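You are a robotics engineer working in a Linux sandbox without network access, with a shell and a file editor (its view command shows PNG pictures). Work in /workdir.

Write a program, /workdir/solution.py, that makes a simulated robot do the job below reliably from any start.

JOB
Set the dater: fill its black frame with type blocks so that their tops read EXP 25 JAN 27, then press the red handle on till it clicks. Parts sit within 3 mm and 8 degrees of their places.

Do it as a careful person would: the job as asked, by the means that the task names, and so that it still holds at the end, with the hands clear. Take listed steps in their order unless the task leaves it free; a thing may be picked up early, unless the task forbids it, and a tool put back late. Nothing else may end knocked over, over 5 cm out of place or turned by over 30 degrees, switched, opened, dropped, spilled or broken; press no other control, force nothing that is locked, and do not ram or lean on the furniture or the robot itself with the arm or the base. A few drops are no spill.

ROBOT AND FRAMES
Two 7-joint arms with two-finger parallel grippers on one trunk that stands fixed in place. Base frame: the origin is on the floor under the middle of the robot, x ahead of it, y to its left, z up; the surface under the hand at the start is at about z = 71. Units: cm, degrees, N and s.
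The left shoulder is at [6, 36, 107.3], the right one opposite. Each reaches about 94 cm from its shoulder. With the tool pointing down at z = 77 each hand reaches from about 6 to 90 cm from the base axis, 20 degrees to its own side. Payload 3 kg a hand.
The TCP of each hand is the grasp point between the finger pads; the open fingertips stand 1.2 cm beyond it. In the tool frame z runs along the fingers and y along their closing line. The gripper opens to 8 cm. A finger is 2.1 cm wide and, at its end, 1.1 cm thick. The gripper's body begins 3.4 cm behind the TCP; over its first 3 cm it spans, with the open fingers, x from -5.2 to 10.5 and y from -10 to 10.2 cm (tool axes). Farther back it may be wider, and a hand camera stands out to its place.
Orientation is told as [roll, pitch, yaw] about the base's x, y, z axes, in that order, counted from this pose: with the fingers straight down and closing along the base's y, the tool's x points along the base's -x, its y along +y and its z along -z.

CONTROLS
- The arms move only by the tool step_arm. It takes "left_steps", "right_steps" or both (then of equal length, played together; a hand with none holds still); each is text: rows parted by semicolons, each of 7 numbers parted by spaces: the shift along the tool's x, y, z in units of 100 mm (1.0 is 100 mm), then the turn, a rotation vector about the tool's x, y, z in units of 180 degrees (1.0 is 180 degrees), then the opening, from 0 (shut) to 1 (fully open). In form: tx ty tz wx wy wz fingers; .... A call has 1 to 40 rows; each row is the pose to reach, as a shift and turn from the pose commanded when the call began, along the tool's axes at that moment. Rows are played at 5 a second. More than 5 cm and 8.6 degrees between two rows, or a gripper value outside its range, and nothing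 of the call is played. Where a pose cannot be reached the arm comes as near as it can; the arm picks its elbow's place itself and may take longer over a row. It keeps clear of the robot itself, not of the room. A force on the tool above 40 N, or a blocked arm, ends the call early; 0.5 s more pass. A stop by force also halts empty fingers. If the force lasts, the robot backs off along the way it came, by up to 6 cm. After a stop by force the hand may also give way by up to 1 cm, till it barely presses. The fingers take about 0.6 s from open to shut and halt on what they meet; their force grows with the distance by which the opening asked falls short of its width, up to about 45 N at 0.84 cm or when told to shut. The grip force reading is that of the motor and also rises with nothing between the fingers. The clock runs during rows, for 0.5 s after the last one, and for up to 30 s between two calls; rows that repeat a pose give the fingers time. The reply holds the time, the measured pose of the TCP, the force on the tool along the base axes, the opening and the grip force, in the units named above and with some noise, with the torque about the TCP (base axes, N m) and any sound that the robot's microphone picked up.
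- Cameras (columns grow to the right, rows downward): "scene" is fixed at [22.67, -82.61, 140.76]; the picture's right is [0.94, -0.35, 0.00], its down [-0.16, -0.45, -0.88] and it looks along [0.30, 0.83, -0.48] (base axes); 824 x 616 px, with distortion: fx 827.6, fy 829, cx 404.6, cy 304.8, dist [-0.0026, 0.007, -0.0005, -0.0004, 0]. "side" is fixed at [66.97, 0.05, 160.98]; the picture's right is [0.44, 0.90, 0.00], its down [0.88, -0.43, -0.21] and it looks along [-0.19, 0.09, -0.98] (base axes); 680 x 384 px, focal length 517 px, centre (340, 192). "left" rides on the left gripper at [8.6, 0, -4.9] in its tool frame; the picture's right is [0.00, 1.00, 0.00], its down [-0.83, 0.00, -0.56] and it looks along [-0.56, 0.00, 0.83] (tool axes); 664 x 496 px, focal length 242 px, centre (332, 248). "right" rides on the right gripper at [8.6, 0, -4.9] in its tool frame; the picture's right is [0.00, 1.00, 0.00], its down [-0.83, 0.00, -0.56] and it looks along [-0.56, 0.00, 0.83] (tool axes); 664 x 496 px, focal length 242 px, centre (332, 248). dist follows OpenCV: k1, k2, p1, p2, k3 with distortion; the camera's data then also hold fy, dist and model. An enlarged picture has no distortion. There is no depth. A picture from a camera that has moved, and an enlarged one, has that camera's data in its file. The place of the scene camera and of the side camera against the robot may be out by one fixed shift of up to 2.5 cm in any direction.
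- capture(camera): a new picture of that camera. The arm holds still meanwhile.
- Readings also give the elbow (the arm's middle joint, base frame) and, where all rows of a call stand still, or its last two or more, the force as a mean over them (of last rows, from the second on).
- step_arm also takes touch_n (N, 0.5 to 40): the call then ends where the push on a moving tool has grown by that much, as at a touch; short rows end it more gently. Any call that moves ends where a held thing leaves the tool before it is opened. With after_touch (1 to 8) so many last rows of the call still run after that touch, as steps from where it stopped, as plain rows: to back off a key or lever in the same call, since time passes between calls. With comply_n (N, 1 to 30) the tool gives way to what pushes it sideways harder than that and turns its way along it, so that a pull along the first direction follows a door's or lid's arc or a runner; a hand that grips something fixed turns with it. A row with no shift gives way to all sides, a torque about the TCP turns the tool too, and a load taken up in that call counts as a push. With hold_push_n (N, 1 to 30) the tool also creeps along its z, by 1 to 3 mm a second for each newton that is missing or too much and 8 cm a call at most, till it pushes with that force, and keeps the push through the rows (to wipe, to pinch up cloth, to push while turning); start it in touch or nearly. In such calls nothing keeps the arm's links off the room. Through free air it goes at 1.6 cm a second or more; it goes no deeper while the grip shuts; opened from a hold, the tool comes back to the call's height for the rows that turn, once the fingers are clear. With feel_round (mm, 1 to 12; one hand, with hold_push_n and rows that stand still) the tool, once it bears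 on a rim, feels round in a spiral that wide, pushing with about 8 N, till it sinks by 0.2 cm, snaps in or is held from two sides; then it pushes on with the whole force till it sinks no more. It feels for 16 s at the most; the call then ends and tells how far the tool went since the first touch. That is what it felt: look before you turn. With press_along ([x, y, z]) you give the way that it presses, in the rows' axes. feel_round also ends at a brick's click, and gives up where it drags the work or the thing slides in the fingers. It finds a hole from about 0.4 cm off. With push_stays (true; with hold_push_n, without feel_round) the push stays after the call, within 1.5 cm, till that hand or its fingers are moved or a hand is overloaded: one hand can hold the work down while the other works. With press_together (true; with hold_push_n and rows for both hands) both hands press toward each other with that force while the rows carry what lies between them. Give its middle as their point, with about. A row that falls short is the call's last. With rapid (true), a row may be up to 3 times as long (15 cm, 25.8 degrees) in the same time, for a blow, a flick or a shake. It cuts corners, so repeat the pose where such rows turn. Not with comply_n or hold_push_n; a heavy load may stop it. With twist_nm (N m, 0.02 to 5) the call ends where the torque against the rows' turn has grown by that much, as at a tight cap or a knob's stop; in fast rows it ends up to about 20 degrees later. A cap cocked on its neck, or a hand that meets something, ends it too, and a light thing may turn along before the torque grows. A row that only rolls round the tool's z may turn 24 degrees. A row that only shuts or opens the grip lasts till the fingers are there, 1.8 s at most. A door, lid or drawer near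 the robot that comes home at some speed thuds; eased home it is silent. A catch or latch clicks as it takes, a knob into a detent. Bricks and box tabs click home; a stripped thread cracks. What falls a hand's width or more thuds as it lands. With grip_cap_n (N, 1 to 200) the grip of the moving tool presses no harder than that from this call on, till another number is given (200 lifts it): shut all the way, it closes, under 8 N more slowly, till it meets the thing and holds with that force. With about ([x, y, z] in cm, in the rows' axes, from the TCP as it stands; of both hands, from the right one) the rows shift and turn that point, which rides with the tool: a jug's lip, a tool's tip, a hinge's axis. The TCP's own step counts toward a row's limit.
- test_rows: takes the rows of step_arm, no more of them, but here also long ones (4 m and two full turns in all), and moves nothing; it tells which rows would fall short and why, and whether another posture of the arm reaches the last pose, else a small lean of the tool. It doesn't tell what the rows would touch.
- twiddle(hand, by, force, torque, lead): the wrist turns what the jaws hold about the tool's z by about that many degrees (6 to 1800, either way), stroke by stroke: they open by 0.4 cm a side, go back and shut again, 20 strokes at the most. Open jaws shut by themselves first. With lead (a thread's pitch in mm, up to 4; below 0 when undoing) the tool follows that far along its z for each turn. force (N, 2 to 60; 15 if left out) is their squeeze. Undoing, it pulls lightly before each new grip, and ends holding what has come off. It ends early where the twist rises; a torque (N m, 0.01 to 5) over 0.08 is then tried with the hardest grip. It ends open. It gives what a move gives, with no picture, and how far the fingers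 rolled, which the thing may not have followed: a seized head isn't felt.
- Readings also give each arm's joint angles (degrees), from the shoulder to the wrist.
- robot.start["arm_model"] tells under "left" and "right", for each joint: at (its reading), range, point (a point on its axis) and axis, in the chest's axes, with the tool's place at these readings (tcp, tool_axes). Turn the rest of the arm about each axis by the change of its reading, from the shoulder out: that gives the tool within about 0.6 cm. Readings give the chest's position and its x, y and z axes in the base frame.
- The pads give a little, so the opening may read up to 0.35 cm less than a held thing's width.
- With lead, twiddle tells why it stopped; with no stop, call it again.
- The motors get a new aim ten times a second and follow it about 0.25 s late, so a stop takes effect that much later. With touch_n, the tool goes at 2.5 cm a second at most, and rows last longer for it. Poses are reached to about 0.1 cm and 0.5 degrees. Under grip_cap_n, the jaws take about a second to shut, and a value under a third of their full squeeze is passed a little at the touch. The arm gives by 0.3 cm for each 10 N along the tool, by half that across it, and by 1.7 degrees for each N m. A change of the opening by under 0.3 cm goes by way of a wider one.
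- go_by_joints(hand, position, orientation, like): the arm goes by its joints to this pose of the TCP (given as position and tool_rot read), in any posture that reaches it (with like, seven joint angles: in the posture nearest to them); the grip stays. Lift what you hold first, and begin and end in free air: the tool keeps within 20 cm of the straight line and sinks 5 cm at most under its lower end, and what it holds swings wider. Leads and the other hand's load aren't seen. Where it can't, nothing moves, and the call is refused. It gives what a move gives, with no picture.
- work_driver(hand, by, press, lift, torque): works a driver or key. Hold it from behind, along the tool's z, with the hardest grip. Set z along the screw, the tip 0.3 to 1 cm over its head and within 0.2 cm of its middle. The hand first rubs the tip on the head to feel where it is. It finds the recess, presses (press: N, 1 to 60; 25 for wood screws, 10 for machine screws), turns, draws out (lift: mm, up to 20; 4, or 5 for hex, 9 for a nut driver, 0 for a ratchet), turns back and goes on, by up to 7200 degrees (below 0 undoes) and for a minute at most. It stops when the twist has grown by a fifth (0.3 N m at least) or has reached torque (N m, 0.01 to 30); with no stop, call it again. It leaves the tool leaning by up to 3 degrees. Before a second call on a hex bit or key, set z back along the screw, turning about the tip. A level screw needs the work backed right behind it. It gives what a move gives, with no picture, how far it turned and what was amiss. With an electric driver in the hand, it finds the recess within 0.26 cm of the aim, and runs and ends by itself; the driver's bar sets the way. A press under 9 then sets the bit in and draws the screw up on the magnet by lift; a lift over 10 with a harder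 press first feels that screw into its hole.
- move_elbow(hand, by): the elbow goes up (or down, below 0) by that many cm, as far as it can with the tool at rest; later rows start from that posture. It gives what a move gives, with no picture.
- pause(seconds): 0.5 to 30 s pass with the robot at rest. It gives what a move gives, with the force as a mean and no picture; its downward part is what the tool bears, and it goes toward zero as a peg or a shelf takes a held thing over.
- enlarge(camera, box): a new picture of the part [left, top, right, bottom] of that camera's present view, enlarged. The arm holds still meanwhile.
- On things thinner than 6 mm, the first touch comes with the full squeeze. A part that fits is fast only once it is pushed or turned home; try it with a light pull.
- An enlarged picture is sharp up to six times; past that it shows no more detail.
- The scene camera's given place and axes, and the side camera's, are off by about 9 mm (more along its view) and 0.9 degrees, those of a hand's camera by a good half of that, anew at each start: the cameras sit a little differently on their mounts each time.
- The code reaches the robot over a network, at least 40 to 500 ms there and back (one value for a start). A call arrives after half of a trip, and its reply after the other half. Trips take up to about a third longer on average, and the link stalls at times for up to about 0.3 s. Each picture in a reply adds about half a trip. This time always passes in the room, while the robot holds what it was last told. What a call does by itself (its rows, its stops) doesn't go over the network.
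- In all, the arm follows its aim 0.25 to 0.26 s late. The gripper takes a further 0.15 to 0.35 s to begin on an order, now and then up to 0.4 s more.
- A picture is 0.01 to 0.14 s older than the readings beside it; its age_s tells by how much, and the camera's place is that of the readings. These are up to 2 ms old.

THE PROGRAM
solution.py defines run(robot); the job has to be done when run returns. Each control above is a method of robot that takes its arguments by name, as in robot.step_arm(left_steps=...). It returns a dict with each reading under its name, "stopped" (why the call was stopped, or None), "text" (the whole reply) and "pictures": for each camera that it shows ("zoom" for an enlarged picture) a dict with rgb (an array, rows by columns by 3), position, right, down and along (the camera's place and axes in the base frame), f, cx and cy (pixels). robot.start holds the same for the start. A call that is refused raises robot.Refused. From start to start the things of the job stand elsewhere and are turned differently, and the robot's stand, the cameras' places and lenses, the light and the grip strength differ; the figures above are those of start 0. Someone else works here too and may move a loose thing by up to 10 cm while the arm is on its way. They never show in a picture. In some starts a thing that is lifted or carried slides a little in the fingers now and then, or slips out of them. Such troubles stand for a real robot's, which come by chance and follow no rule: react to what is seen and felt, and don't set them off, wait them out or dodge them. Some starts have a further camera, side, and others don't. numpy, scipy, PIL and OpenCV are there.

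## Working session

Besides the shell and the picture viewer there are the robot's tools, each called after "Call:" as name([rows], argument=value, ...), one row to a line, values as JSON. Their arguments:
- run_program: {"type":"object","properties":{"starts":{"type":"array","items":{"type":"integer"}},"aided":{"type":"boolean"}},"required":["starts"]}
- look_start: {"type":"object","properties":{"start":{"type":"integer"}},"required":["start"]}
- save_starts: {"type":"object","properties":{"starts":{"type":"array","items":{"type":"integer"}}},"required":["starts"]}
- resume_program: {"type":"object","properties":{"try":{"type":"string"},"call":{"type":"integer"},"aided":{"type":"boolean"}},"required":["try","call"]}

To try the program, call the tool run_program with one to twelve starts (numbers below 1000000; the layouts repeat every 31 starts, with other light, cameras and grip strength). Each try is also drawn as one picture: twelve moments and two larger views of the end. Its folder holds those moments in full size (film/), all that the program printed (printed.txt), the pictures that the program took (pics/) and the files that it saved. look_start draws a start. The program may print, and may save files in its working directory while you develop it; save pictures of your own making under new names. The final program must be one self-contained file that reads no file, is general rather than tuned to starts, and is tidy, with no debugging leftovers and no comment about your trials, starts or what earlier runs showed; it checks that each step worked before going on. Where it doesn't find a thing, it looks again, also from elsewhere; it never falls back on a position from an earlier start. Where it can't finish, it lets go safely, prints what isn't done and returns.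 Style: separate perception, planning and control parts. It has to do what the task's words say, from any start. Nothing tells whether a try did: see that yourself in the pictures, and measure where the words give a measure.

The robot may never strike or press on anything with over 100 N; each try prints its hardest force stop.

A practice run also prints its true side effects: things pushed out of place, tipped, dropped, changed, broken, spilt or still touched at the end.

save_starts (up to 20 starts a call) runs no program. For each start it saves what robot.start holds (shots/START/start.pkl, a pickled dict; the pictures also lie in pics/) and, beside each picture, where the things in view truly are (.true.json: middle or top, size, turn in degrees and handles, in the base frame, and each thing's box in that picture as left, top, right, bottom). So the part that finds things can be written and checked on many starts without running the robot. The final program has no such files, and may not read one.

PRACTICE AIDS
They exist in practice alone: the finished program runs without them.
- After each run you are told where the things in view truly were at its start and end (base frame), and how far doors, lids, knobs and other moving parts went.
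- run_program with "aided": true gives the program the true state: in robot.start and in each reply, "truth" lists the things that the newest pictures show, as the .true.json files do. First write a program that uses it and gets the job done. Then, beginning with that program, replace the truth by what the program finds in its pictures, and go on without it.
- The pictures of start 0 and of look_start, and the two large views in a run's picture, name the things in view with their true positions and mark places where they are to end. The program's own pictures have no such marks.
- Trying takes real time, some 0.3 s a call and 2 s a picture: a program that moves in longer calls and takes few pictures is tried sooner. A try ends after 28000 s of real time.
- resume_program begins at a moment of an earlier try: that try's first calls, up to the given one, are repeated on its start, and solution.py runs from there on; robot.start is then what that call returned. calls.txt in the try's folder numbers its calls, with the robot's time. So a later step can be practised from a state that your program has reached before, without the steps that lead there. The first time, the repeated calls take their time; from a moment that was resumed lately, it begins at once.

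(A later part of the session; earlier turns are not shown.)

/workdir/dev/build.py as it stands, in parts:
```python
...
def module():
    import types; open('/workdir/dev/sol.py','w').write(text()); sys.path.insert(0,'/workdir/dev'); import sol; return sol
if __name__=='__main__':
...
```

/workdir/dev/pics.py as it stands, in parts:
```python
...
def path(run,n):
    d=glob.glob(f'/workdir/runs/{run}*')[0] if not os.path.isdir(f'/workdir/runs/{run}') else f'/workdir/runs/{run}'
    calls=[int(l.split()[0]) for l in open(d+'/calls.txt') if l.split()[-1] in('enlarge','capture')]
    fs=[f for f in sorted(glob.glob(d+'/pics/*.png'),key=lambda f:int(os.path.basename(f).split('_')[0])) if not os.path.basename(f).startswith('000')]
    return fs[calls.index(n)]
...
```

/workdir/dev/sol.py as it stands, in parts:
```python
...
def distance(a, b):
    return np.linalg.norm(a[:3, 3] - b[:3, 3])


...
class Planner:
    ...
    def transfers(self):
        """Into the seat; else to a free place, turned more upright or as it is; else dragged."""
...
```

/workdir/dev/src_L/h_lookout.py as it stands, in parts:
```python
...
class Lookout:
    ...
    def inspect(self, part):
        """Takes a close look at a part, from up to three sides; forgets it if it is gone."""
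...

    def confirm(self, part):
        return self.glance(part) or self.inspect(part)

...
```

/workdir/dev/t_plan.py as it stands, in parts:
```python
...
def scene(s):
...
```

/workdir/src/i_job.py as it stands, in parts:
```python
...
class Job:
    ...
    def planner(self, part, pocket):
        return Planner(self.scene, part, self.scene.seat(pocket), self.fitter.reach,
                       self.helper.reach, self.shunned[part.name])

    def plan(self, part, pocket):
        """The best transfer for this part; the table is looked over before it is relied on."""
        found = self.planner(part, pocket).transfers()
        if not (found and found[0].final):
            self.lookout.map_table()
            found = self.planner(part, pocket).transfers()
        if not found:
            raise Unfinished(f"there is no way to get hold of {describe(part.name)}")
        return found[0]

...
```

```bash
cd /workdir; for d in runs/038_*; do echo "== $d $(grep -c 'heard True' $d/log.txt)"; grep -E '!!|heard False' $d/log.txt | cut -c1-160; done; echo; sed -n '13,60p' runs/038_start165/log.txt | cut -c1-190
```

```text
== runs/038_start155 1
== runs/038_start156 1
== runs/038_start157 1
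== runs/038_start158 1
== runs/038_start159 1
 284.1 !! Dropped the part slipped out of the fingers in play
 284.1 !! search JAN near [59.87  8.73 80.44]
 319.1 !! drag [59.74 5.83 73.49 | 172.3 t63.5] -> [59.74 -0.67 73.49 | 172.3 t63.5]
== runs/038_start160 1
== runs/038_start161 1
== runs/038_start162 1
== runs/038_start163 1
 149.9 !! search 5 near None
 419.2 !! Dropped the part slipped out of the fingers in play
 419.2 !! search handle near [81.58 22.19 80.36]
== runs/038_start164 1
== runs/038_start165 1
 313.1 !! Dropped the part slipped out of the fingers in play
 313.1 !! search 5 near [75.04  7.6  80.39]
 339.6 !! Unfinished there is no way to get hold of the 5 block in plan
 656.1 !! search EXP near [ 70.01 -10.12  72.07]
 926.0 !! drag [62.48 -15.95 72.07 | -40.0 t90.0] -> [65.31 -13.12 72.07 | -40.0 t90.0]
1328.9 !! Dropped the part slipped out of the fingers in play
1328.9 !! search 5 near [76.7   3.64 76.74]
1720.8 !! search 5 near [76.    3.48 71.67]
2042.9 !! Dropped the part slipped out of the fingers in play
2042.9 !! search handle near [88.17  9.44 80.44]
== runs/038_start166 1

       handle [88.57 9.63 72.56 | 79.7 t0.1] res 0
  57.1 == 2 1
  63.0   glance#41 2 seen [78.00 -9.14 73.97 | -118.9 t0.0] res 42 err[-0.   -0.04 -0.03] yaw0.1 tilt 0
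  85.4   plan STOPOVER cost 12.7 HELPER open 2.6 tool [78.00 -9.14 73.77 | 151.1 l0.0] grasp [ 0.   0.  -0.2] goal [67.00 -13.00 73.97 | -120.0 t0.0]
 119.7 calibrated right doubt 0.035 mount [ 0.28 -0.32 -0.02] [ 0.31 -0.21  0.4 ] z [74.36 74.37 74.38]
 124.3   glance#72 2 seen [78.12 -9.13 73.97 | -119.2 t0.0] res 41 err[ 0.12 -0.03 -0.03] yaw-0.2 tilt 0
 134.8   grip 2 gap 1.32 at [78.15 -9.15 73.82 | 150.6 l0.1]
 140.8   hold#81 moved [-0.02  0.    0.02] [ 0.1  0.1 -0.2] [66.90 -13.01 80.50 | -119.8 t0.4]  err[ 0.01 -0.01 -0.  ] yaw0.2 tilt 1
 152.1    #87 {'touch_n': 4.0} [67.05, -12.95, 73.81] [0.2, 0.8, -0.8] 1.32 ['stopped in row 4 (right hand): the force on the tool changed by as much as was asked; the commanded pose now l']
 156.4   glance#90 2 seen [67.02 -12.95 73.97 | -119.9 t0.0] res 41 err[ 0.02 -0.05 -0.03] yaw0.1 tilt 0
 174.1   glance#98 2 seen [66.89 -12.97 73.97 | -120.0 t0.0] res 44 err[-0.11 -0.07 -0.03] yaw-0.0 tilt 0
 174.1   plan final cost 0.4 fitter open 3.4 tool [66.89 -12.97 73.77 | -120.0 l0.0] grasp [ 0.   0.  -0.2] goal [78.58 16.37 74.56 | -135.0 t0.0]
 179.7   glance#101 2 seen [66.92 -12.98 73.97 | -119.8 t0.0] res 40 err[-0.08 -0.08 -0.03] yaw0.2 tilt 0
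 190.2   grip 2 gap 2.10 at [66.92 -13.00 73.72 | -119.6 l0.2]
 202.3   hold#112 moved [-0.03  0.01  0.07] [-0.   0.3 -0. ] [78.60 16.32 77.92 | -135.3 t0.2]  err[ 0.01 -0.08  0.02] yaw-0.3 tilt 0
 209.5   touch at [ 0.02 -0.07  0.42]
 209.5   hold#117 moved [0.01 0.02 0.03] [-0.1 -0.3 -0.1] [78.54 16.39 74.95 | -134.7 t0.2]  err[-0.06 -0.01 -0.05] yaw0.3 tilt 0
 209.5   in True [ 0.01 -0.04  0.39]
 214.3   glance#120 2 seen [78.57 16.40 74.59 | -134.6 t0.5] res 38 err[-0.04 -0.01 -0.01] yaw0.4 tilt 0
 214.3 == 5 2
 219.8   glance#124 5 seen [79.14 -4.47 73.97 | -91.9 t0.0] res 42 err[-0.06 -0.07 -0.03] yaw0.1 tilt 0
 241.7   plan STOPOVER cost 13.9 fitter open 2.6 tool [78.84 -4.46 73.77 | 178.1 l25.0] grasp [-0.  -0.3 -0.2] goal [70.00 -10.00 73.97 | -100.0 t0.0]
 253.3   glance#141 5 seen [79.14 -4.45 73.97 | -92.0 t0.0] res 51 err[-0.06 -0.05 -0.03] yaw-0.0 tilt 0
 264.0   grip 5 gap 1.31 at [78.79 -4.40 73.77 | 177.7 l25.1]
 269.7   hold#150 moved [ 0.05  0.06 -0.01] [ 0.1 -0.3 -0. ] [70.13 -10.11 80.64 | -99.8 t0.7]  err[-0.09 -0.11 -0.06] yaw0.2 tilt 0
 281.0    #156 {'touch_n': 4.0} [69.73, -9.94, 73.73] [0.4, 0.1, 0.7] 1.31 ['stopped in row 4 (left hand): the force on the tool changed by as much as was asked; the commanded pose now li']
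 285.0   glance#159 5 seen [70.08 -10.08 73.97 | -99.8 t0.0] res 51 err[-0.02 -0.08 -0.03] yaw0.2 tilt 0
 290.5   glance#163 5 seen [70.08 -10.09 73.97 | -100.0 t0.0] res 45 err[-0.02 -0.09 -0.03] yaw0.0 tilt 0
 290.5   plan final cost 2.3 fitter open 3.4 tool [70.03 -10.39 73.77 | -100.0 l0.0] grasp [ 0.3  0.  -0.2] goal [77.31 15.09 74.56 | -135.0 t0.0]
 296.0   glance#166 5 seen [70.10 -10.09 73.97 | -100.1 t0.0] res 40 err[-0.   -0.09 -0.03] yaw-0.1 tilt 0
 306.5   grip 5 gap 2.12 at [70.05 -10.48 73.81 | -100.0 l0.3]
 313.1    #174 {} [75.04, 7.6, 80.39] [0.9, 1.1, -0.2] 0.0 ['stopped in row 14 (left hand): the held thing left the tool; the commanded pose is now the measured one']
 313.1 !! Dropped the part slipped out of the fingers in play
 313.1 !! search 5 near [75.04  7.6  80.39]
 317.3    found#178 ['[75.83 2.86 71.67 | -84.8 t90.0]']
 321.7   glance#181 5 seen [75.82 2.79 71.67 | -84.7 t90.0] res 41 err[-0.04 -0.1  -0.03] yaw138.9 tilt 90
 339.6 !! Unfinished there is no way to get hold of the 5 block in plan
 339.6 == 2 4
 345.8   glance#194 2 seen [71.68 -15.93 73.97 | 170.7 t0.0] res 42 err[-0.02 -0.03 -0.03] yaw0.7 tilt 0
 345.8   plan final cost 10.4 fitter open 3.4 tool [71.68 -15.93 73.77 | 170.7 l20.0] grasp [ 0.   0.  -0.2] goal [73.77 11.56 74.56 | -135.0 t0.0]
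 357.9   glance#199 2 seen [71.67 -15.94 73.97 | 171.0 t0.0] res 49 err[-0.03 -0.04 -0.03] yaw1.0 tilt 0
 368.4   grip 2 gap 2.09 at [71.61 -15.92 73.79 | 171.1 l20.2]
 380.1   hold#210 moved [-0.08  0.02 -0.07] [-0.5  1.1  0.2] [73.75 11.46 78.00 | -135.5 t1.2]  err[-0.02 -0.03  0.01] yaw0.5 tilt 1
 386.9   touch at [ 0.02 -0.01  0.74]
 386.9   hold#215 moved [ 0.01 -0.    0.06] [-0.  -0.4  0. ] [73.76 11.57 75.24 | -135.1 t0.6]  err[-0.04 -0.04 -0.06] yaw-0.1 tilt 1
 386.9   in True [-0.   -0.01  0.68]
 391.7   glance#218 2 seen [73.77 11.56 74.56 | -134.9 t0.6] res 47 err[-0.03 -0.05 -0.04] yaw0.1 tilt 0
 391.7 == 7 5
```

```bash
cd /workdir; grep -vE "touch_n|hold#|touch at|  in True" runs/038_start165/log.txt | sed -n '52,140p' | cut -c1-170 | sed 's/STOPOVER/STOP/; s/err\[/e[/'
```

```text
 417.4   grip 7 gap 2.08 at [68.62 9.27 74.12 | 30.2 l0.3]
 444.7   glance#248 7 seen [72.43 10.20 74.55 | -134.7 t0.2] res 39 e[-0.07 -0.11 -0.05] yaw0.3 tilt 0
 444.7 == EXP 0
 450.1   glance#252 EXP seen [81.22 4.94 72.07 | -64.6 t90.0] res 32 e[-0.04 -0.01 -0.03] yaw-0.6 tilt 90
 487.9   plan STOP cost 32.8 fitter open 4.0 tool [79.86 4.29 72.86 | -154.6 l15.0] grasp [-0.   -0.79 -1.5 ] goal [70.00 -10.00 72.07 | -100.0 t90.0]
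 519.1   glance#265 EXP seen [81.22 4.94 72.07 | -64.6 t90.0] res 32 e[-0.04 -0.01 -0.03] yaw-0.6 tilt 90
 532.5   grip EXP gap 2.72 at [79.87 4.32 72.87 | -154.5 l15.4]
 554.7   glance#285 EXP seen [70.01 -10.12 72.07 | -99.7 t90.0] res 20 e[-0.07 -0.06 -0.03] yaw0.3 tilt 90
 560.1   glance#289 EXP MISSED [76.85 2.07 73.97 | -53.2 t0.0] res 16 e[ 8.25 11.87  0.37] yaw46.8 tilt 90
 566.1   glance#292 EXP MISSED [76.85 2.07 73.97 | -53.2 t0.0] res 16 e[ 8.25 11.87  0.37] yaw46.8 tilt 90
 571.8   glance#295 EXP MISSED [76.85 2.07 73.97 | -53.2 t0.0] res 16 e[ 8.25 11.87  0.37] yaw46.8 tilt 90
 582.9   glance#300 EXP seen [69.98 -10.12 72.07 | -99.7 t90.0] res 34 e[-0.1  -0.07 -0.03] yaw0.3 tilt 90
 604.1   plan STOP cost 19.5 HELPER open 4.0 tool [69.78 -10.09 72.99 | 170.3 l30.0] grasp [-0.   -0.92 -0.2 ] goal [67.00 -11.50 73.97 | 40.0 t0.0]
 624.4   glance#321 EXP MISSED [69.98 -10.12 72.07 | -99.7 t90.0] res 34 e[-0.8   6.63 -0.03] yaw0.3 tilt 90
 629.8   glance#325 EXP MISSED [69.98 -10.12 72.07 | -99.7 t90.0] res 34 e[-0.8   6.63 -0.03] yaw0.3 tilt 90
 634.5   glance#328 EXP MISSED [69.98 -10.12 72.07 | -99.7 t90.0] res 34 e[-0.8   6.63 -0.03] yaw0.3 tilt 90
 644.4   glance#333 EXP MISSED [69.98 -10.12 72.07 | -99.7 t90.0] res 34 e[-0.8   6.63 -0.03] yaw0.3 tilt 90
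 656.1 !! search EXP near [ 70.01 -10.12  72.07]
 714.7    found#368 ['[70.73 -16.80 72.07 | -99.5 t90.0]']
 718.2   glance#371 EXP seen [70.74 -16.79 72.07 | -99.6 t90.0] res 28 e[-0.04 -0.04 -0.03] yaw0.4 tilt 90
 766.9   plan STOP cost 31.8 fitter open 4.0 tool [69.26 -16.54 72.86 | 170.4 l15.0] grasp [-0.   -0.79 -1.5 ] goal [62.50 -16.00 72.07 | -40.0 t90.0]
 798.3   glance#388 EXP seen [70.73 -16.82 72.07 | -99.5 t90.0] res 20 e[-0.05 -0.07 -0.03] yaw0.5 tilt 90
 811.3   grip EXP gap 2.69 at [69.26 -16.68 72.85 | 170.6 l15.0]
 835.2   glance#409 EXP seen [62.48 -16.01 72.07 | -39.9 t90.0] res 20 e[ 0.01 -0.06 -0.03] yaw0.1 tilt 90
 841.4   glance#413 EXP seen [62.48 -15.95 72.07 | -40.0 t90.0] res 40 e[ 0.02  0.   -0.03] yaw-0.0 tilt 90
 885.2   plan STOP cost 2.2 fitter open 0.0 tool [61.77 -16.79 74.37 | 0.0 l0.0] grasp [ 0.  -2.3 -1.1] goal [65.31 -13.12 72.07 | -40.0 t90.0]
 918.0   glance#426 EXP seen [62.48 -15.95 72.07 | -40.0 t90.0] res 40 e[ 0.02  0.   -0.03] yaw-0.0 tilt 90
 926.0 !! drag [62.48 -15.95 72.07 | -40.0 t90.0] -> [65.31 -13.12 72.07 | -40.0 t90.0]
 929.6    #431 {'hold_push_n': 3} [64.71, -14.0, 74.38] [-1.0, 0.0, 1.5] 0.0 []
 931.6   glance#433 EXP MISSED [65.31 -13.12 72.07 | -40.0 t90.0] res 0 e[ 0.25  0.33 -0.03] yaw-1.0 tilt 90
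 939.3   glance#437 EXP seen [64.96 -13.50 72.07 | -39.4 t90.0] res 34 e[-0.09 -0.06 -0.03] yaw-0.4 tilt 90
 942.4   glance#440 EXP seen [64.95 -13.46 72.07 | -39.4 t90.0] res 34 e[-0.1  -0.02 -0.03] yaw-0.4 tilt 90
 988.7   plan STOP cost 38.6 fitter open 3.4 tool [65.05 -13.34 72.91 | -129.4 l20.0] grasp [-0.   -0.85  0.15] goal [70.00 -11.50 72.07 | 120.0 t90.0]
1021.7   glance#453 EXP seen [64.97 -13.50 72.07 | -39.3 t90.0] res 41 e[-0.09 -0.06 -0.03] yaw-0.3 tilt 90
1034.8   grip EXP gap 2.72 at [65.13 -13.37 72.98 | -129.4 l20.1]
1062.9   glance#475 EXP seen [70.03 -11.56 72.07 | 120.0 t90.0] res 41 e[-0.08 -0.01 -0.03] yaw0.0 tilt 90
1067.8   glance#479 EXP seen [70.02 -11.55 72.07 | 119.7 t90.0] res 44 e[-0.08 -0.01 -0.03] yaw-0.3 tilt 90
1083.4   plan STOP cost 21.7 HELPER open 4.0 tool [70.20 -11.45 73.01 | 29.7 l35.0] grasp [-0.   -0.95 -0.2 ] goal [68.50 -10.00 73.97 | 20.0 t0.0]
1098.8   glance#496 EXP seen [70.11 -11.60 72.07 | 119.8 t90.0] res 49 e[ 0.01 -0.06 -0.03] yaw-0.2 tilt 90
1111.9   grip EXP gap 2.68 at [70.27 -11.53 73.05 | 29.8 l35.0]
1141.2   glance#519 EXP seen [68.55 -9.92 74.02 | 20.2 t2.9] res 59 e[ 0.11 -0.06  0.02] yaw0.2 tilt 0
1157.9   glance#527 EXP seen [68.46 -9.95 73.97 | 20.0 t0.0] res 44 e[-0.04 -0.05 -0.03] yaw-0.0 tilt 0
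1157.9   plan final cost 1.0 fitter open 3.4 tool [68.46 -9.95 74.12 | 20.0 l0.0] grasp [0.   0.   0.15] goal [80.35 18.13 74.56 | -135.0 t0.0]
1162.4   glance#530 EXP seen [68.46 -9.98 73.97 | 20.0 t0.0] res 39 e[-0.04 -0.08 -0.03] yaw0.0 tilt 0
1172.7   grip EXP gap 2.08 at [68.46 -10.02 74.12 | 20.0 l0.2]
1199.6   glance#551 EXP seen [80.36 18.24 74.59 | -135.3 t0.2] res 38 e[-0.03 -0.06 -0.01] yaw-0.3 tilt 0
1199.6 == JAN 3
1205.1   glance#555 JAN seen [72.04 16.80 73.97 | -121.1 t0.0] res 45 e[-0.06  0.   -0.03] yaw-0.1 tilt 0
1205.1   plan final cost 2.7 fitter open 2.8 tool [72.04 16.80 74.12 | -121.1 l0.0] grasp [0.   0.   0.15] goal [75.54 13.33 74.56 | -135.0 t0.0]
1209.6   glance#558 JAN seen [72.05 16.82 73.97 | -121.3 t0.0] res 40 e[-0.05  0.02 -0.03] yaw-0.3 tilt 0
1220.0   grip JAN gap 2.08 at [72.09 16.88 74.03 | -121.0 l0.2]
1240.9   glance#577 JAN seen [75.54 13.37 74.60 | -135.0 t0.1] res 38 e[-0.06 -0.03  0.  ] yaw-0.0 tilt 0
1246.3 row False [[-0.05, -0.07, 0.01], [-0.02, -0.07, -0.06], [-0.04, -0.02, 0.03], [-0.02, -0.03, -0.01], [0.04, -0.01, -0.02]]
1246.3 == 2 1
1246.3 == 5 2
1251.3   glance#584 5 seen [75.83 2.85 71.67 | -84.7 t90.0] res 41 e[-0.03 -0.04 -0.03] yaw125.3 tilt 90
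1281.4   plan STOP cost 41.1 fitter open 4.2 tool [75.97 1.36 72.33 | -174.7 l0.0] grasp [ 0.66  0.   -1.5 ] goal [76.00 5.00 71.67 | -60.0 t90.0]
1304.0   glance#597 5 seen [75.83 2.85 71.67 | -84.7 t90.0] res 41 e[-0.03 -0.04 -0.03] yaw125.3 tilt 90
1317.3   grip 5 gap 2.89 at [76.00 1.37 72.32 | -174.6 l0.1]
1328.9 !! Dropped the part slipped out of the fingers in play
1328.9 !! search 5 near [76.7   3.64 76.74]
1398.5    found#649 ['[75.51 8.04 71.70 | -53.7 t90.0]']
1403.0   glance#652 5 MISSED [75.51 8.04 71.70 | -53.7 t90.0] res 0 e[-0.1  -0.07 -0.  ] yaw11.8 tilt 90
1408.4   glance#655 5 seen [75.51 8.04 71.70 | -53.7 t90.0] res 0 e[-0.1  -0.07 -0.  ] yaw11.8 tilt 90
1443.3   plan STOP cost 33.8 fitter open 3.4 tool [76.40 6.83 72.74 | -53.7 l5.0] grasp [ 1.05  0.   -1.5 ] goal [76.00 5.00 71.67 | -60.0 t90.0]
1460.7   glance#668 5 seen [75.51 8.04 71.70 | -53.7 t90.0] res 0 e[-0.1  -0.07 -0.  ] yaw11.8 tilt 90
1474.1   grip 5 gap 2.09 at [76.41 6.88 72.79 | -53.8 l5.0]
1494.5   glance#688 5 seen [76.07 4.89 71.67 | -59.8 t90.0] res 31 e[-0.07 -0.1  -0.03] yaw-25.7 tilt 90
1500.0   glance#692 5 seen [76.05 4.91 71.67 | -59.9 t90.0] res 42 e[-0.1  -0.09 -0.03] yaw-178.4 tilt 90
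1524.2   plan STOP cost 33.8 fitter open 3.4 tool [76.60 3.96 72.63 | -59.9 l0.0] grasp [ 0.96  0.   -1.1 ] goal [76.00 3.50 71.67 | 60.0 t90.0]
1549.5   glance#705 5 seen [76.05 4.93 71.67 | -60.0 t90.0] res 28 e[-0.1  -0.07 -0.03] yaw-164.2 tilt 90
1562.7   grip 5 gap 2.10 at [76.62 3.98 72.63 | -59.7 l0.2]
1586.6   glance#725 5 seen [76.00 3.48 71.67 | 59.5 t90.0] res 29 e[-0.04 -0.02 -0.03] yaw-14.9 tilt 90
1592.9   glance#729 5 seen [76.01 3.47 71.67 | 59.3 t90.0] res 38 e[-0.02 -0.04 -0.03] yaw-24.5 tilt 90
1626.6   plan STOP cost 27.4 HELPER open 3.4 tool [76.12 3.64 72.69 | 59.3 l30.0] grasp [ 1.02  0.   -0.2 ] goal [70.00 -8.50 73.97 | -60.0 t0.0]
1642.5   glance#746 5 seen [76.10 3.47 71.67 | 59.1 t90.0] res 45 e[ 0.07 -0.05 -0.03] yaw171.8 tilt 90
1656.6   grip 5 gap 2.05 at [76.21 3.67 72.73 | 58.7 l30.2]
1685.7   glance#769 5 MISSED [69.93 -8.27 73.97 | -60.0 t0.0] res 0 e[ 0.43 -1.27  0.77] yaw-7.0 tilt 90
1692.1   glance#773 5 MISSED [69.93 -8.27 73.97 | -60.0 t0.0] res 0 e[ 0.43 -1.27  0.77] yaw-7.0 tilt 90
1698.3   glance#776 5 MISSED [69.93 -8.27 73.97 | -60.0 t0.0] res 0 e[ 0.43 -1.27  0.77] yaw-7.0 tilt 90
1704.3   glance#779 5 MISSED [69.93 -8.27 73.97 | -60.0 t0.0] res 0 e[ 0.43 -1.27  0.77] yaw-7.0 tilt 90
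1720.8 !! search 5 near [76.    3.48 71.67]
1758.2    found#805 ['[68.54 -5.92 71.67 | -53.3 t90.0]']
1762.4   glance#808 5 seen [68.56 -5.86 71.67 | -52.7 t90.0] res 35 e[-0.03 -0.06 -0.03] yaw-179.1 tilt 90
1800.5   plan STOP cost 33.8 fitter open 3.4 tool [69.22 -6.74 72.63 | -52.7 l0.0] grasp [ 0.96  0.   -1.1 ] goal [79.00 6.50 71.67 | 60.0 t90.0]
1827.9   glance#821 5 seen [68.56 -5.86 71.67 | -52.7 t90.0] res 35 e[-0.03 -0.06 -0.03] yaw-179.1 tilt 90
1841.4   grip 5 gap 2.07 at [69.21 -6.77 72.67 | -52.7 l0.2]
1865.0   glance#841 5 seen [78.96 6.46 71.67 | 60.0 t90.0] res 29 e[-0.09 -0.04 -0.03] yaw171.6 tilt 90
1871.0   glance#845 5 seen [78.98 6.43 71.67 | 59.7 t90.0] res 42 e[-0.06 -0.08 -0.03] yaw158.1 tilt 90
```

```bash
cd /workdir; grep -A7 "1656.6   grip" runs/038_start165/log.txt | cut -c1-200; sed -n '/^1871.0/,$p' runs/038_start165/log.txt | head -12 | cut -c1-200; python3 dev/pics.py 038_start165 746 $(grep -A3 "1656.6   grip" runs/038_start165/log.txt | grep -o 'hold#[0-9]*' | cut -c6-) 769 773
```

```text
1656.6   grip 5 gap 2.05 at [76.21 3.67 72.73 | 58.7 l30.2]
1668.2   hold#759 moved [0.06 0.02 0.17] [ 0.   0.4 -0. ] [69.91 -8.38 80.47 | -59.9 t0.5]  err[ 0.   -0.07 -0.03] yaw0.1 tilt 2
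1681.2    #766 {'touch_n': 4.0} [70.54, -9.36, 74.09] [-0.5, 1.2, 0.7] 2.06 ['stopped in row 3 (right hand): the force on the tool changed by as much as was asked; the commanded pose now l']
1685.7   glance#769 5 MISSED [69.93 -8.27 73.97 | -60.0 t0.0] res 0 err[ 0.43 -1.27  0.77] yaw-7.0 tilt 90
1692.1   glance#773 5 MISSED [69.93 -8.27 73.97 | -60.0 t0.0] res 0 err[ 0.43 -1.27  0.77] yaw-7.0 tilt 90
1698.3   glance#776 5 MISSED [69.93 -8.27 73.97 | -60.0 t0.0] res 0 err[ 0.43 -1.27  0.77] yaw-7.0 tilt 90
1704.3   glance#779 5 MISSED [69.93 -8.27 73.97 | -60.0 t0.0] res 0 err[ 0.43 -1.27  0.77] yaw-7.0 tilt 90
1720.8 !! search 5 near [76.    3.48 71.67]
1871.0   glance#845 5 seen [78.98 6.43 71.67 | 59.7 t90.0] res 42 err[-0.06 -0.08 -0.03] yaw158.1 tilt 90
1887.2   plan STOPOVER cost 25.7 HELPER open 3.4 tool [79.24 6.86 72.71 | 59.7 l35.0] grasp [ 1.05  0.   -0.5 ] goal [71.50 -7.00 73.97 | -80.0 t0.0]
1903.4   glance#862 5 seen [79.04 6.40 71.67 | 59.5 t90.0] res 47 err[-0.   -0.11 -0.03] yaw9.4 tilt 90
1917.0   grip 5 gap 2.06 at [79.26 6.88 72.72 | 59.6 l34.9]
1928.9   hold#875 moved [-0.04  0.03  0.2 ] [0.1 0.  0. ] [71.56 -6.76 80.43 | -79.9 t0.1]  err[ 0.06 -0.05  0.03] yaw0.1 tilt 2
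1942.5    #882 {'touch_n': 4.0} [71.7, -8.08, 73.74] [-0.3, 0.0, 0.4] 2.06 ['stopped in row 4 (right hand): the force on the tool changed by as much as was asked; the commanded pose now l']
1946.8   glance#885 5 seen [71.50 -6.72 73.97 | -79.7 t0.0] res 59 err[ 0.1  -0.02 -0.03] yaw0.3 tilt 0
1963.9   glance#893 5 seen [71.39 -6.75 73.97 | -80.1 t0.0] res 44 err[-0.01 -0.05 -0.03] yaw-0.1 tilt 0
1963.9   plan final cost 4.1 fitter open 3.4 tool [71.39 -6.75 73.77 | -80.1 l0.0] grasp [ 0.   0.  -0.2] goal [77.31 15.09 74.56 | -135.0 t0.0]
1968.7   glance#896 5 seen [71.39 -6.76 73.97 | -80.0 t0.0] res 40 err[-0.01 -0.06 -0.03] yaw-0.0 tilt 0
1979.4   grip 5 gap 2.15 at [71.37 -6.81 73.73 | -80.4 l0.1]
1990.5   hold#907 moved [-0.01  0.    0.27] [-0.   0.2 -0.2] [77.35 15.10 77.67 | -134.9 t0.4]  err[-0.04 -0.09 -0.03] yaw0.1 tilt 0
```

```bash
cd /workdir; export OMP_NUM_THREADS=1 OPENBLAS_NUM_THREADS=1; cat > /tmp/e4.py <<'E'
import sys; sys.path.insert(0,'/workdir/dev'); from ed import *
rep('i_job.py',"""        found = self.planner(part, pocket).transfers()
        if not (found and found[0].final):
""","""        found = self.planner(part, pocket).transfers()
        if not found:
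            self.lookout.inspect_neighbours(part)
        if not (found and found[0].final):
""")
rep('h_lookout.py',"""    def confirm(self, part):
""","""    def inspect_neighbours(self, part):
        for other in list(self.scene.parts):
            if other is not part and distance(other.pose, part.pose) < 8:
                self.inspect(other)

    def confirm(self, part):
""")
E
python3 /tmp/e4.py; python3 dev/build.py && python3 dev/lint.py; python3 dev/build.py dev/hooks.py; cat src/d_shapes.py
```

```text
2222 lines
unused run 2214
undefined set()
2302 lines

# ---- Frame and handle ----------------------------------------------------------------

LEVEL_LEEWAY = (3, 3, 0.01, 0.05, 0.05, 20)
FREE_LEEWAY = (3, 3, 1, 4, 4, 20)
HELD_LEEWAY = (0.1, 0.1, 0.1, 1, 1, 8)
HANDLE_AGREES = 0.5


def plane_grid(middle, reach, step, height):
    """A level square of points; x grows along the columns, y along the rows."""
    ticks = np.arange(-reach, reach + step / 2, step)
    x, y = np.meshgrid(ticks + middle[0], ticks + middle[1])
    return np.stack([x, y, np.full_like(x, height)], axis=-1)


def find_oblong(view, inside, around, size, middle, reach, height):
    """The level oblong that best has the one look inside and the other around it."""
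    step = 0.3
    grid = plane_grid(middle, reach + 9, step, height)
    pixels = view.project(grid)
    inside, around = (np.float32((np.clip(sample(look, pixels), 0, 1) - 0.5) * view.holds(pixels))
                      for look in (inside, around))
    patch = plane_grid((0, 0), 9, step, 0)
    best = (-1.0, None)
    for yaw in range(0, 180, 3):
        beyond = (np.abs(patch @ turn(UP * yaw))[..., :2] - np.array(size[:2]) / 2).max(axis=-1)
        core, ring = np.float32(beyond < 0), np.float32((beyond > 0.2) & (beyond < 1.1))
        scores = (cv2.matchTemplate(inside, core / core.sum(), cv2.TM_CCORR)
                  + cv2.matchTemplate(around, ring / ring.sum(), cv2.TM_CCORR))
        if scores.max() > best[0]:
            row, column = np.add(np.unravel_index(scores.argmax(), scores.shape), len(patch) // 2)
            best = scores.max(), level_pose(grid[row, column], yaw)
    return best


def silhouette(view, pose, size):
    """Points along the outline of a box, in its own axes, and the edges' directions."""
    half = np.array(size) / 2
    eye = place_points(np.linalg.inv(pose), view.pose[:3, 3]) + UP * half[2]
    points, edges = [], []
    for axis, signs in product(range(3), product((1, -1), repeat=2)):
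        across = [other for other in range(3) if other != axis]
        if np.count_nonzero(eye[across] * signs > half[across]) == 1:
            line = np.zeros((int(np.clip(size[axis] * 6, 6, 36)), 3))
            line[:, axis] = np.linspace(0.2 - half[axis], half[axis] - 0.2, len(line))
            line[:, across] = half[across] * signs
            points.extend(line - UP * half[2])
            edges.extend([np.eye(3)[axis]] * len(line))
    return np.array(points), np.array(edges)


class Outline:
    """Where a look drops off in a picture, within reach of the outline of a box."""

    def __init__(self, view, look, pose, size, reach):
        points, edges = silhouette(view, pose, size)
        pixels = view.project(place_points(pose, points))
        along = unit(view.project(place_points(pose, points + 0.1 * edges)) - pixels)
        normals = along[:, ::-1] * [1, -1]
        normals *= np.sign(np.sum(normals * (pixels - pixels.mean(axis=0)), axis=1))[:, None]
        scale = view.f / distance(view.pose, pose)
        offsets = np.arange(-reach * scale - 3, reach * scale + 3, 0.25)
        profiles = sample(look, pixels[:, None] + normals[:, None] * offsets[:, None])
        drop = -ndimage.gaussian_filter1d(np.clip(profiles, 0, 1), 5, axis=1, order=1)
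        targets = pixels + normals * offsets[drop.argmax(axis=1), None]
        found = (drop.max(axis=1) > 0.012) & view.holds(pixels, 3)
        self.view, self.scale, self.sought = view, scale, len(points)
        self.points, self.normals, self.targets = points[found], normals[found], targets[found]

    def misses(self, pose):
        seen = self.view.project(place_points(pose, self.points))
        return np.sum((seen - self.targets) * self.normals, axis=1) / self.scale

    def agreed(self, pose):
        return np.count_nonzero(np.abs(self.misses(pose)) < 0.04 + 1 / self.scale) / self.sought


def fit_outline(looks, pose, size, leeway, reaches):
    """Moves a box till its outline lies where the look of each view drops off.

    leeway tells how far it may be off in each of its six freedoms. Returns the pose and
    the share of the outline that agrees.
    """
    start, six = pose, np.zeros(6)
    for reach in reaches:
        outlines = [Outline(view, look, pose, size, reach) for view, look in looks.items()]
        if sum(len(each.points) for each in outlines) < 20:
            return pose, 0.0

        def residuals(six):
            misses = np.concatenate([each.misses(start @ small_pose(six)) for each in outlines])
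            misses /= 0.02 + 0.15 * reach
            return np.r_[np.sign(misses) * np.sqrt(np.log1p(misses ** 2)), six / leeway]

        six = least_squares(residuals, six).x
        pose = start @ small_pose(six)
    return pose, np.mean([each.agreed(pose) for each in outlines])


def spot_frame(view, middle, reach, table):
    """A score and a rough pose of the dark frame in its wooden rest."""
    brown = view.brownness()
    dark = 2.2 - 3.2 * view.rgb[..., 0] / np.percentile(view.rgb[..., 0], 70)
    return find_oblong(view, dark, 5 * brown, FRAME_SIZE, middle, reach, table + FRAME_TOP - 0.4)


def measure_frame(view, middle, table):
    """The frame's pose from a picture taken right above it, or None."""
    brown = view.brownness()
    score, pose = find_oblong(view, 1 - 5 * brown, 5 * brown, FRAME_SIZE, middle, 4,
                              table + FRAME_TOP)
    if score < 0.25:
        return None
    leeway = (3, 3, 1, 0.01, 0.01, 10)
    pose, agreed = fit_outline({view: 1 - 3.5 * brown}, pose, FRAME_SIZE, leeway, (0.45, 0.3, 0.15))
    if agreed < 0.6:
        return None
    x = np.arange(-6.5, 6.5, 0.02)
    strip = np.stack(np.broadcast_arrays(x, np.linspace(-0.7, 0.7, 15)[:, None], 0), axis=-1)
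    colour = np.log(sample(view.rgb, view.project(place_points(pose, strip))).mean(axis=0) + 10)
    ridges = np.abs(ndimage.gaussian_filter1d(colour[:, 2], 3, order=2))
    drawn = np.abs(x[:, None] - DIVIDERS).min(axis=1) < 0.3
    flipped = ridges[drawn[::-1] & ~drawn].mean() > ridges[drawn & ~drawn[::-1]].mean()
    return pose @ level_pose((0, 0, 0), 180) if flipped else pose


def red_looks(views):
    return {view: 4 * view.redness() for view in views}


def fit_red_box(view, guess, size, leeway):
    """A red box's pose, starting from a guess at it, and the share of its outline that agrees."""
    looks, best = red_looks([view]), (guess, 0.0)
    for twist in (0, 12, -12, 25, -25):
        fit = fit_outline(looks, guess @ level_pose((0, 0, 0), twist), size, leeway,
                          (1.5, 0.8, 0.4, 0.15))
        best = max(best, fit, key=lambda each: each[1])
        if best[1] > 0.7:
            break
    return best


def knob_shown(view, handle):
    """The share of the knob's head that looks like wood, if the handle has this pose."""
    head = lattice((-0.8, 0, 0.8), (-0.8, 0, 0.8), KNOB_HEIGHT - np.array([0.4, 0.9, 1.4]))
    wood = view.coloured() * (view.redness() < 0.1)
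    return sample(wood, [view.project(place_points(handle, head))]).mean()


def find_handle(view, middle, reach, table, seat):
    """The pose of the handle, on the table, in its seat, toppled or leaning, or None."""
    length, width, height = HANDLE_SIZE
    toppled = [level_pose((0, 0, -width / 2), yaw) @ make_pose(LYING[0], (0, -height / 2, 0))
               for yaw in (0, 180)]
    red = 5 * view.redness() - 0.1
    best, most = None, 0.0
    for size, top, ways in ((HANDLE_SIZE, table + height, [np.eye(4)]),
                            (HANDLE_SIZE, seat[2, 3], [np.eye(4)]),
                            ((length, height, width), table + width, toppled)):
        score, guess = find_oblong(view, red, 1 - red, HANDLE_SIZE, middle, reach, top - 0.3)
        for leeway, handicap in ((LEVEL_LEEWAY, 0.0), (FREE_LEEWAY, 0.18)) if score > 0.3 else ():
            box, agreed = fit_red_box(view, shifted(guess, 0.3 * UP), size, leeway)
            for way in ways:
                merit = agreed - handicap + 0.5 * knob_shown(view, box @ way)
                if agreed > HANDLE_AGREES and merit > most:
                    best, most = box @ way, merit
    return best


# ---- Blocks whose label is hidden, told by their red type ----------------------------

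FLIP = make_pose(UPTURNED, -UP * BLOCK_HEIGHT)  # from a block's top to its type, and back
TYPE_AGREES = 0.72


def type_size(text):
    return block_width(text) - 0.5, BLOCK_DEPTH - 0.7, 0.3


def faces(poses, view):
    """Whether the z axis of a pose, or of each of a stack, points toward the camera."""
    return np.sum(unit(view.pose[:3, 3] - poses[..., :3, 3]) * poses[..., :3, 2], axis=-1) > 0.2


def red_spots(looks, area, table):
    """The places just over the table where two views show a red patch of about that area."""
    rays, places = [], []
    for view, look in looks.items():
        _, _, stats, middles = cv2.connectedComponentsWithStats(np.uint8(look > 0.5))
        for pixels, spot in zip(stats[:, cv2.CC_STAT_AREA], view.on_plane(middles, table + 2)):
            scale = view.f / np.linalg.norm(spot - view.pose[:3, 3])
            if 0.35 < pixels / scale ** 2 / area < 2.2:
                rays.append((view.pose[:3, 3], spot))
    crossings = [crossing(*a, *b) for a, b in combinations(rays, 2)
                 if np.linalg.norm(a[0] - b[0]) > 6]
    for place, miss in sorted(crossings, key=lambda each: each[1]):
        if (miss < 0.3 and 0 < place[2] - table < 7
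                and all(np.linalg.norm(place - other) > 0.4 for other in places)):
            places.append(place)
    return places


def clears_table(poses, text, table):
    """Whether a block stays out of the table, for each pose of a stack."""
    return place_in_each(poses, Part(text, None).corners())[..., 2].min(axis=1) > table - 0.45


def likely_types(looks, place, text, table):
    """The few poses of a type with its middle here that best cover the red of the views."""
    size = type_size(text)
    poses = np.tile(np.eye(4), (4000, 1, 1))
    poses[:, :3, :3] = Rotation.random(len(poses), random_state=0).as_matrix()
    poses[:, :3, 3] = place + poses[:, :3, 2] * size[2] / 2
    spread = lattice((-1, 0, 1), (-1, -0.5, 0, 0.5, 1), [0])
    inner = spread * (np.array(size) / 2 - 0.1)
    outer = spread[np.abs(spread).max(axis=1) == 1] * (np.array(size) / 2 + 0.15)
    scores = np.zeros(len(poses))
    for view, look in looks.items():
        face, front, rear = (
            sample(np.clip(look, 0, 1), view.project(place_in_each(poses, points)))
            for points in (inner, outer, outer - UP * size[2]))
        covered = face.mean(axis=1) - np.minimum(front, rear).mean(axis=1)
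        scores += faces(poses, view) * np.clip(covered - 0.5, 0, None)
    return poses[np.argsort(-scores * clears_table(poses @ FLIP, text, table))[:5]]


def fit_type(looks, guess, text, table):
    """A block's poses that fit its type, in any way or flat on the table, and their merits."""
    size, reaches = type_size(text), (0.25, 0.15, 0.1)
    free, agreed = fit_outline(looks, guess, size, (1, 1, 1, 20, 20, 20), reaches)
    if agreed > TYPE_AGREES and clears_table(free[None] @ FLIP, text, table):
        yield free @ FLIP, agreed
    flat = laid_flat(Part(text, None), free @ FLIP, table) @ FLIP
    flat[:2, 3], upward = free[:2, 3], np.abs(flat[2, :3])
    flat, agreed = fit_outline(looks, flat, size, np.r_[1.03 - upward, 0.05 + 20 * upward], reaches)
    if agreed > TYPE_AGREES:
        yield flat @ FLIP, agreed + 0.12


def hidden_blocks(views, text, table):
    """The poses, or those poses end for end, of such blocks as show their type in two views."""
    looks, fits = red_looks(views), []
    for place in red_spots(looks, np.prod(type_size(text)[:2]), table):
        for guess in likely_types(looks, place, text, table):
            showing = {view: look for view, look in looks.items() if faces(guess, view)
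                       and sample(look, [[view.project(place)]]) > 0.5}
            if len(showing) > 1:
                fits += [(pose, merit + 0.05 * len(showing))
                         for pose, merit in fit_type(showing, guess, text, table)]
    return [pose for pose, _ in sorted(fits, key=lambda fit: -fit[1])]


def upper_side(pose, size, inset):
    """The corners of a box's uppermost side, drawn in by that much."""
    up, half = nearest_way_up(pose)[2], np.array(size) / 2
    corners = box_corners(inset - half, half - inset) * (1 - np.abs(up))
    return place_points(pose, corners + (up - UP) * half)


def shows_fallen(view, block):
    """Whether the view shows a fallen block's type and body where they are believed to be."""
    shifts = lattice((-0.12, 0, 0.12), (-0.12, 0, 0.12), [0])[:, None]
    type_side = upper_side(block.pose @ FLIP, type_size(block.name), 0.15)
    body_side = upper_side(block.pose, (block_width(block.name), BLOCK_DEPTH, BLOCK_BODY), 0.2)
    red = sample(view.redness(), view.project(type_side + shifts)) > 0.12
    brown = sample(view.coloured(), view.project(body_side + shifts)) > 0.5
    return quarter_turns(block.pose) > 0 and np.any(red.all(axis=1) & brown.all(axis=1))


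# ---- The table -----------------------------------------------------------------------


def bare_table(view, grid, seeds):
    """Where on the grid the picture shows the plain surface that most seeds lie on."""
    pixels = view.project(grid)
    rgb = np.log(cv2.GaussianBlur(sample(view.rgb, pixels), (0, 0), 1.0) + 8)
    light = rgb.mean(axis=-1)
    tint = rgb - light[..., None]
    slope = np.hypot(*np.gradient(light, grid[0, 1, 0] - grid[0, 0, 0]))
    seen = view.holds(pixels, 3)
    smooth = seen & (slope < 0.11)
    grey = seeds & smooth & (np.linalg.norm(tint, axis=-1) < 0.2)
    if grey.sum() < 30:
        return np.zeros_like(seen)
    alike = seen & (np.linalg.norm(tint - np.median(tint[grey], axis=0), axis=-1) < 0.05)
    patches, _ = ndimage.label(ndimage.binary_opening(smooth & alike, iterations=2))
    votes = np.bincount(patches[grey], minlength=2)
    table = patches == 1 + votes[1:].argmax()
    cells, nearest = ndimage.distance_transform_edt(~table, return_indices=True)
    shade = light - light[tuple(nearest)]
    return alike & (cells < 5) & (shade > -0.5) & (shade < 0.06)
```

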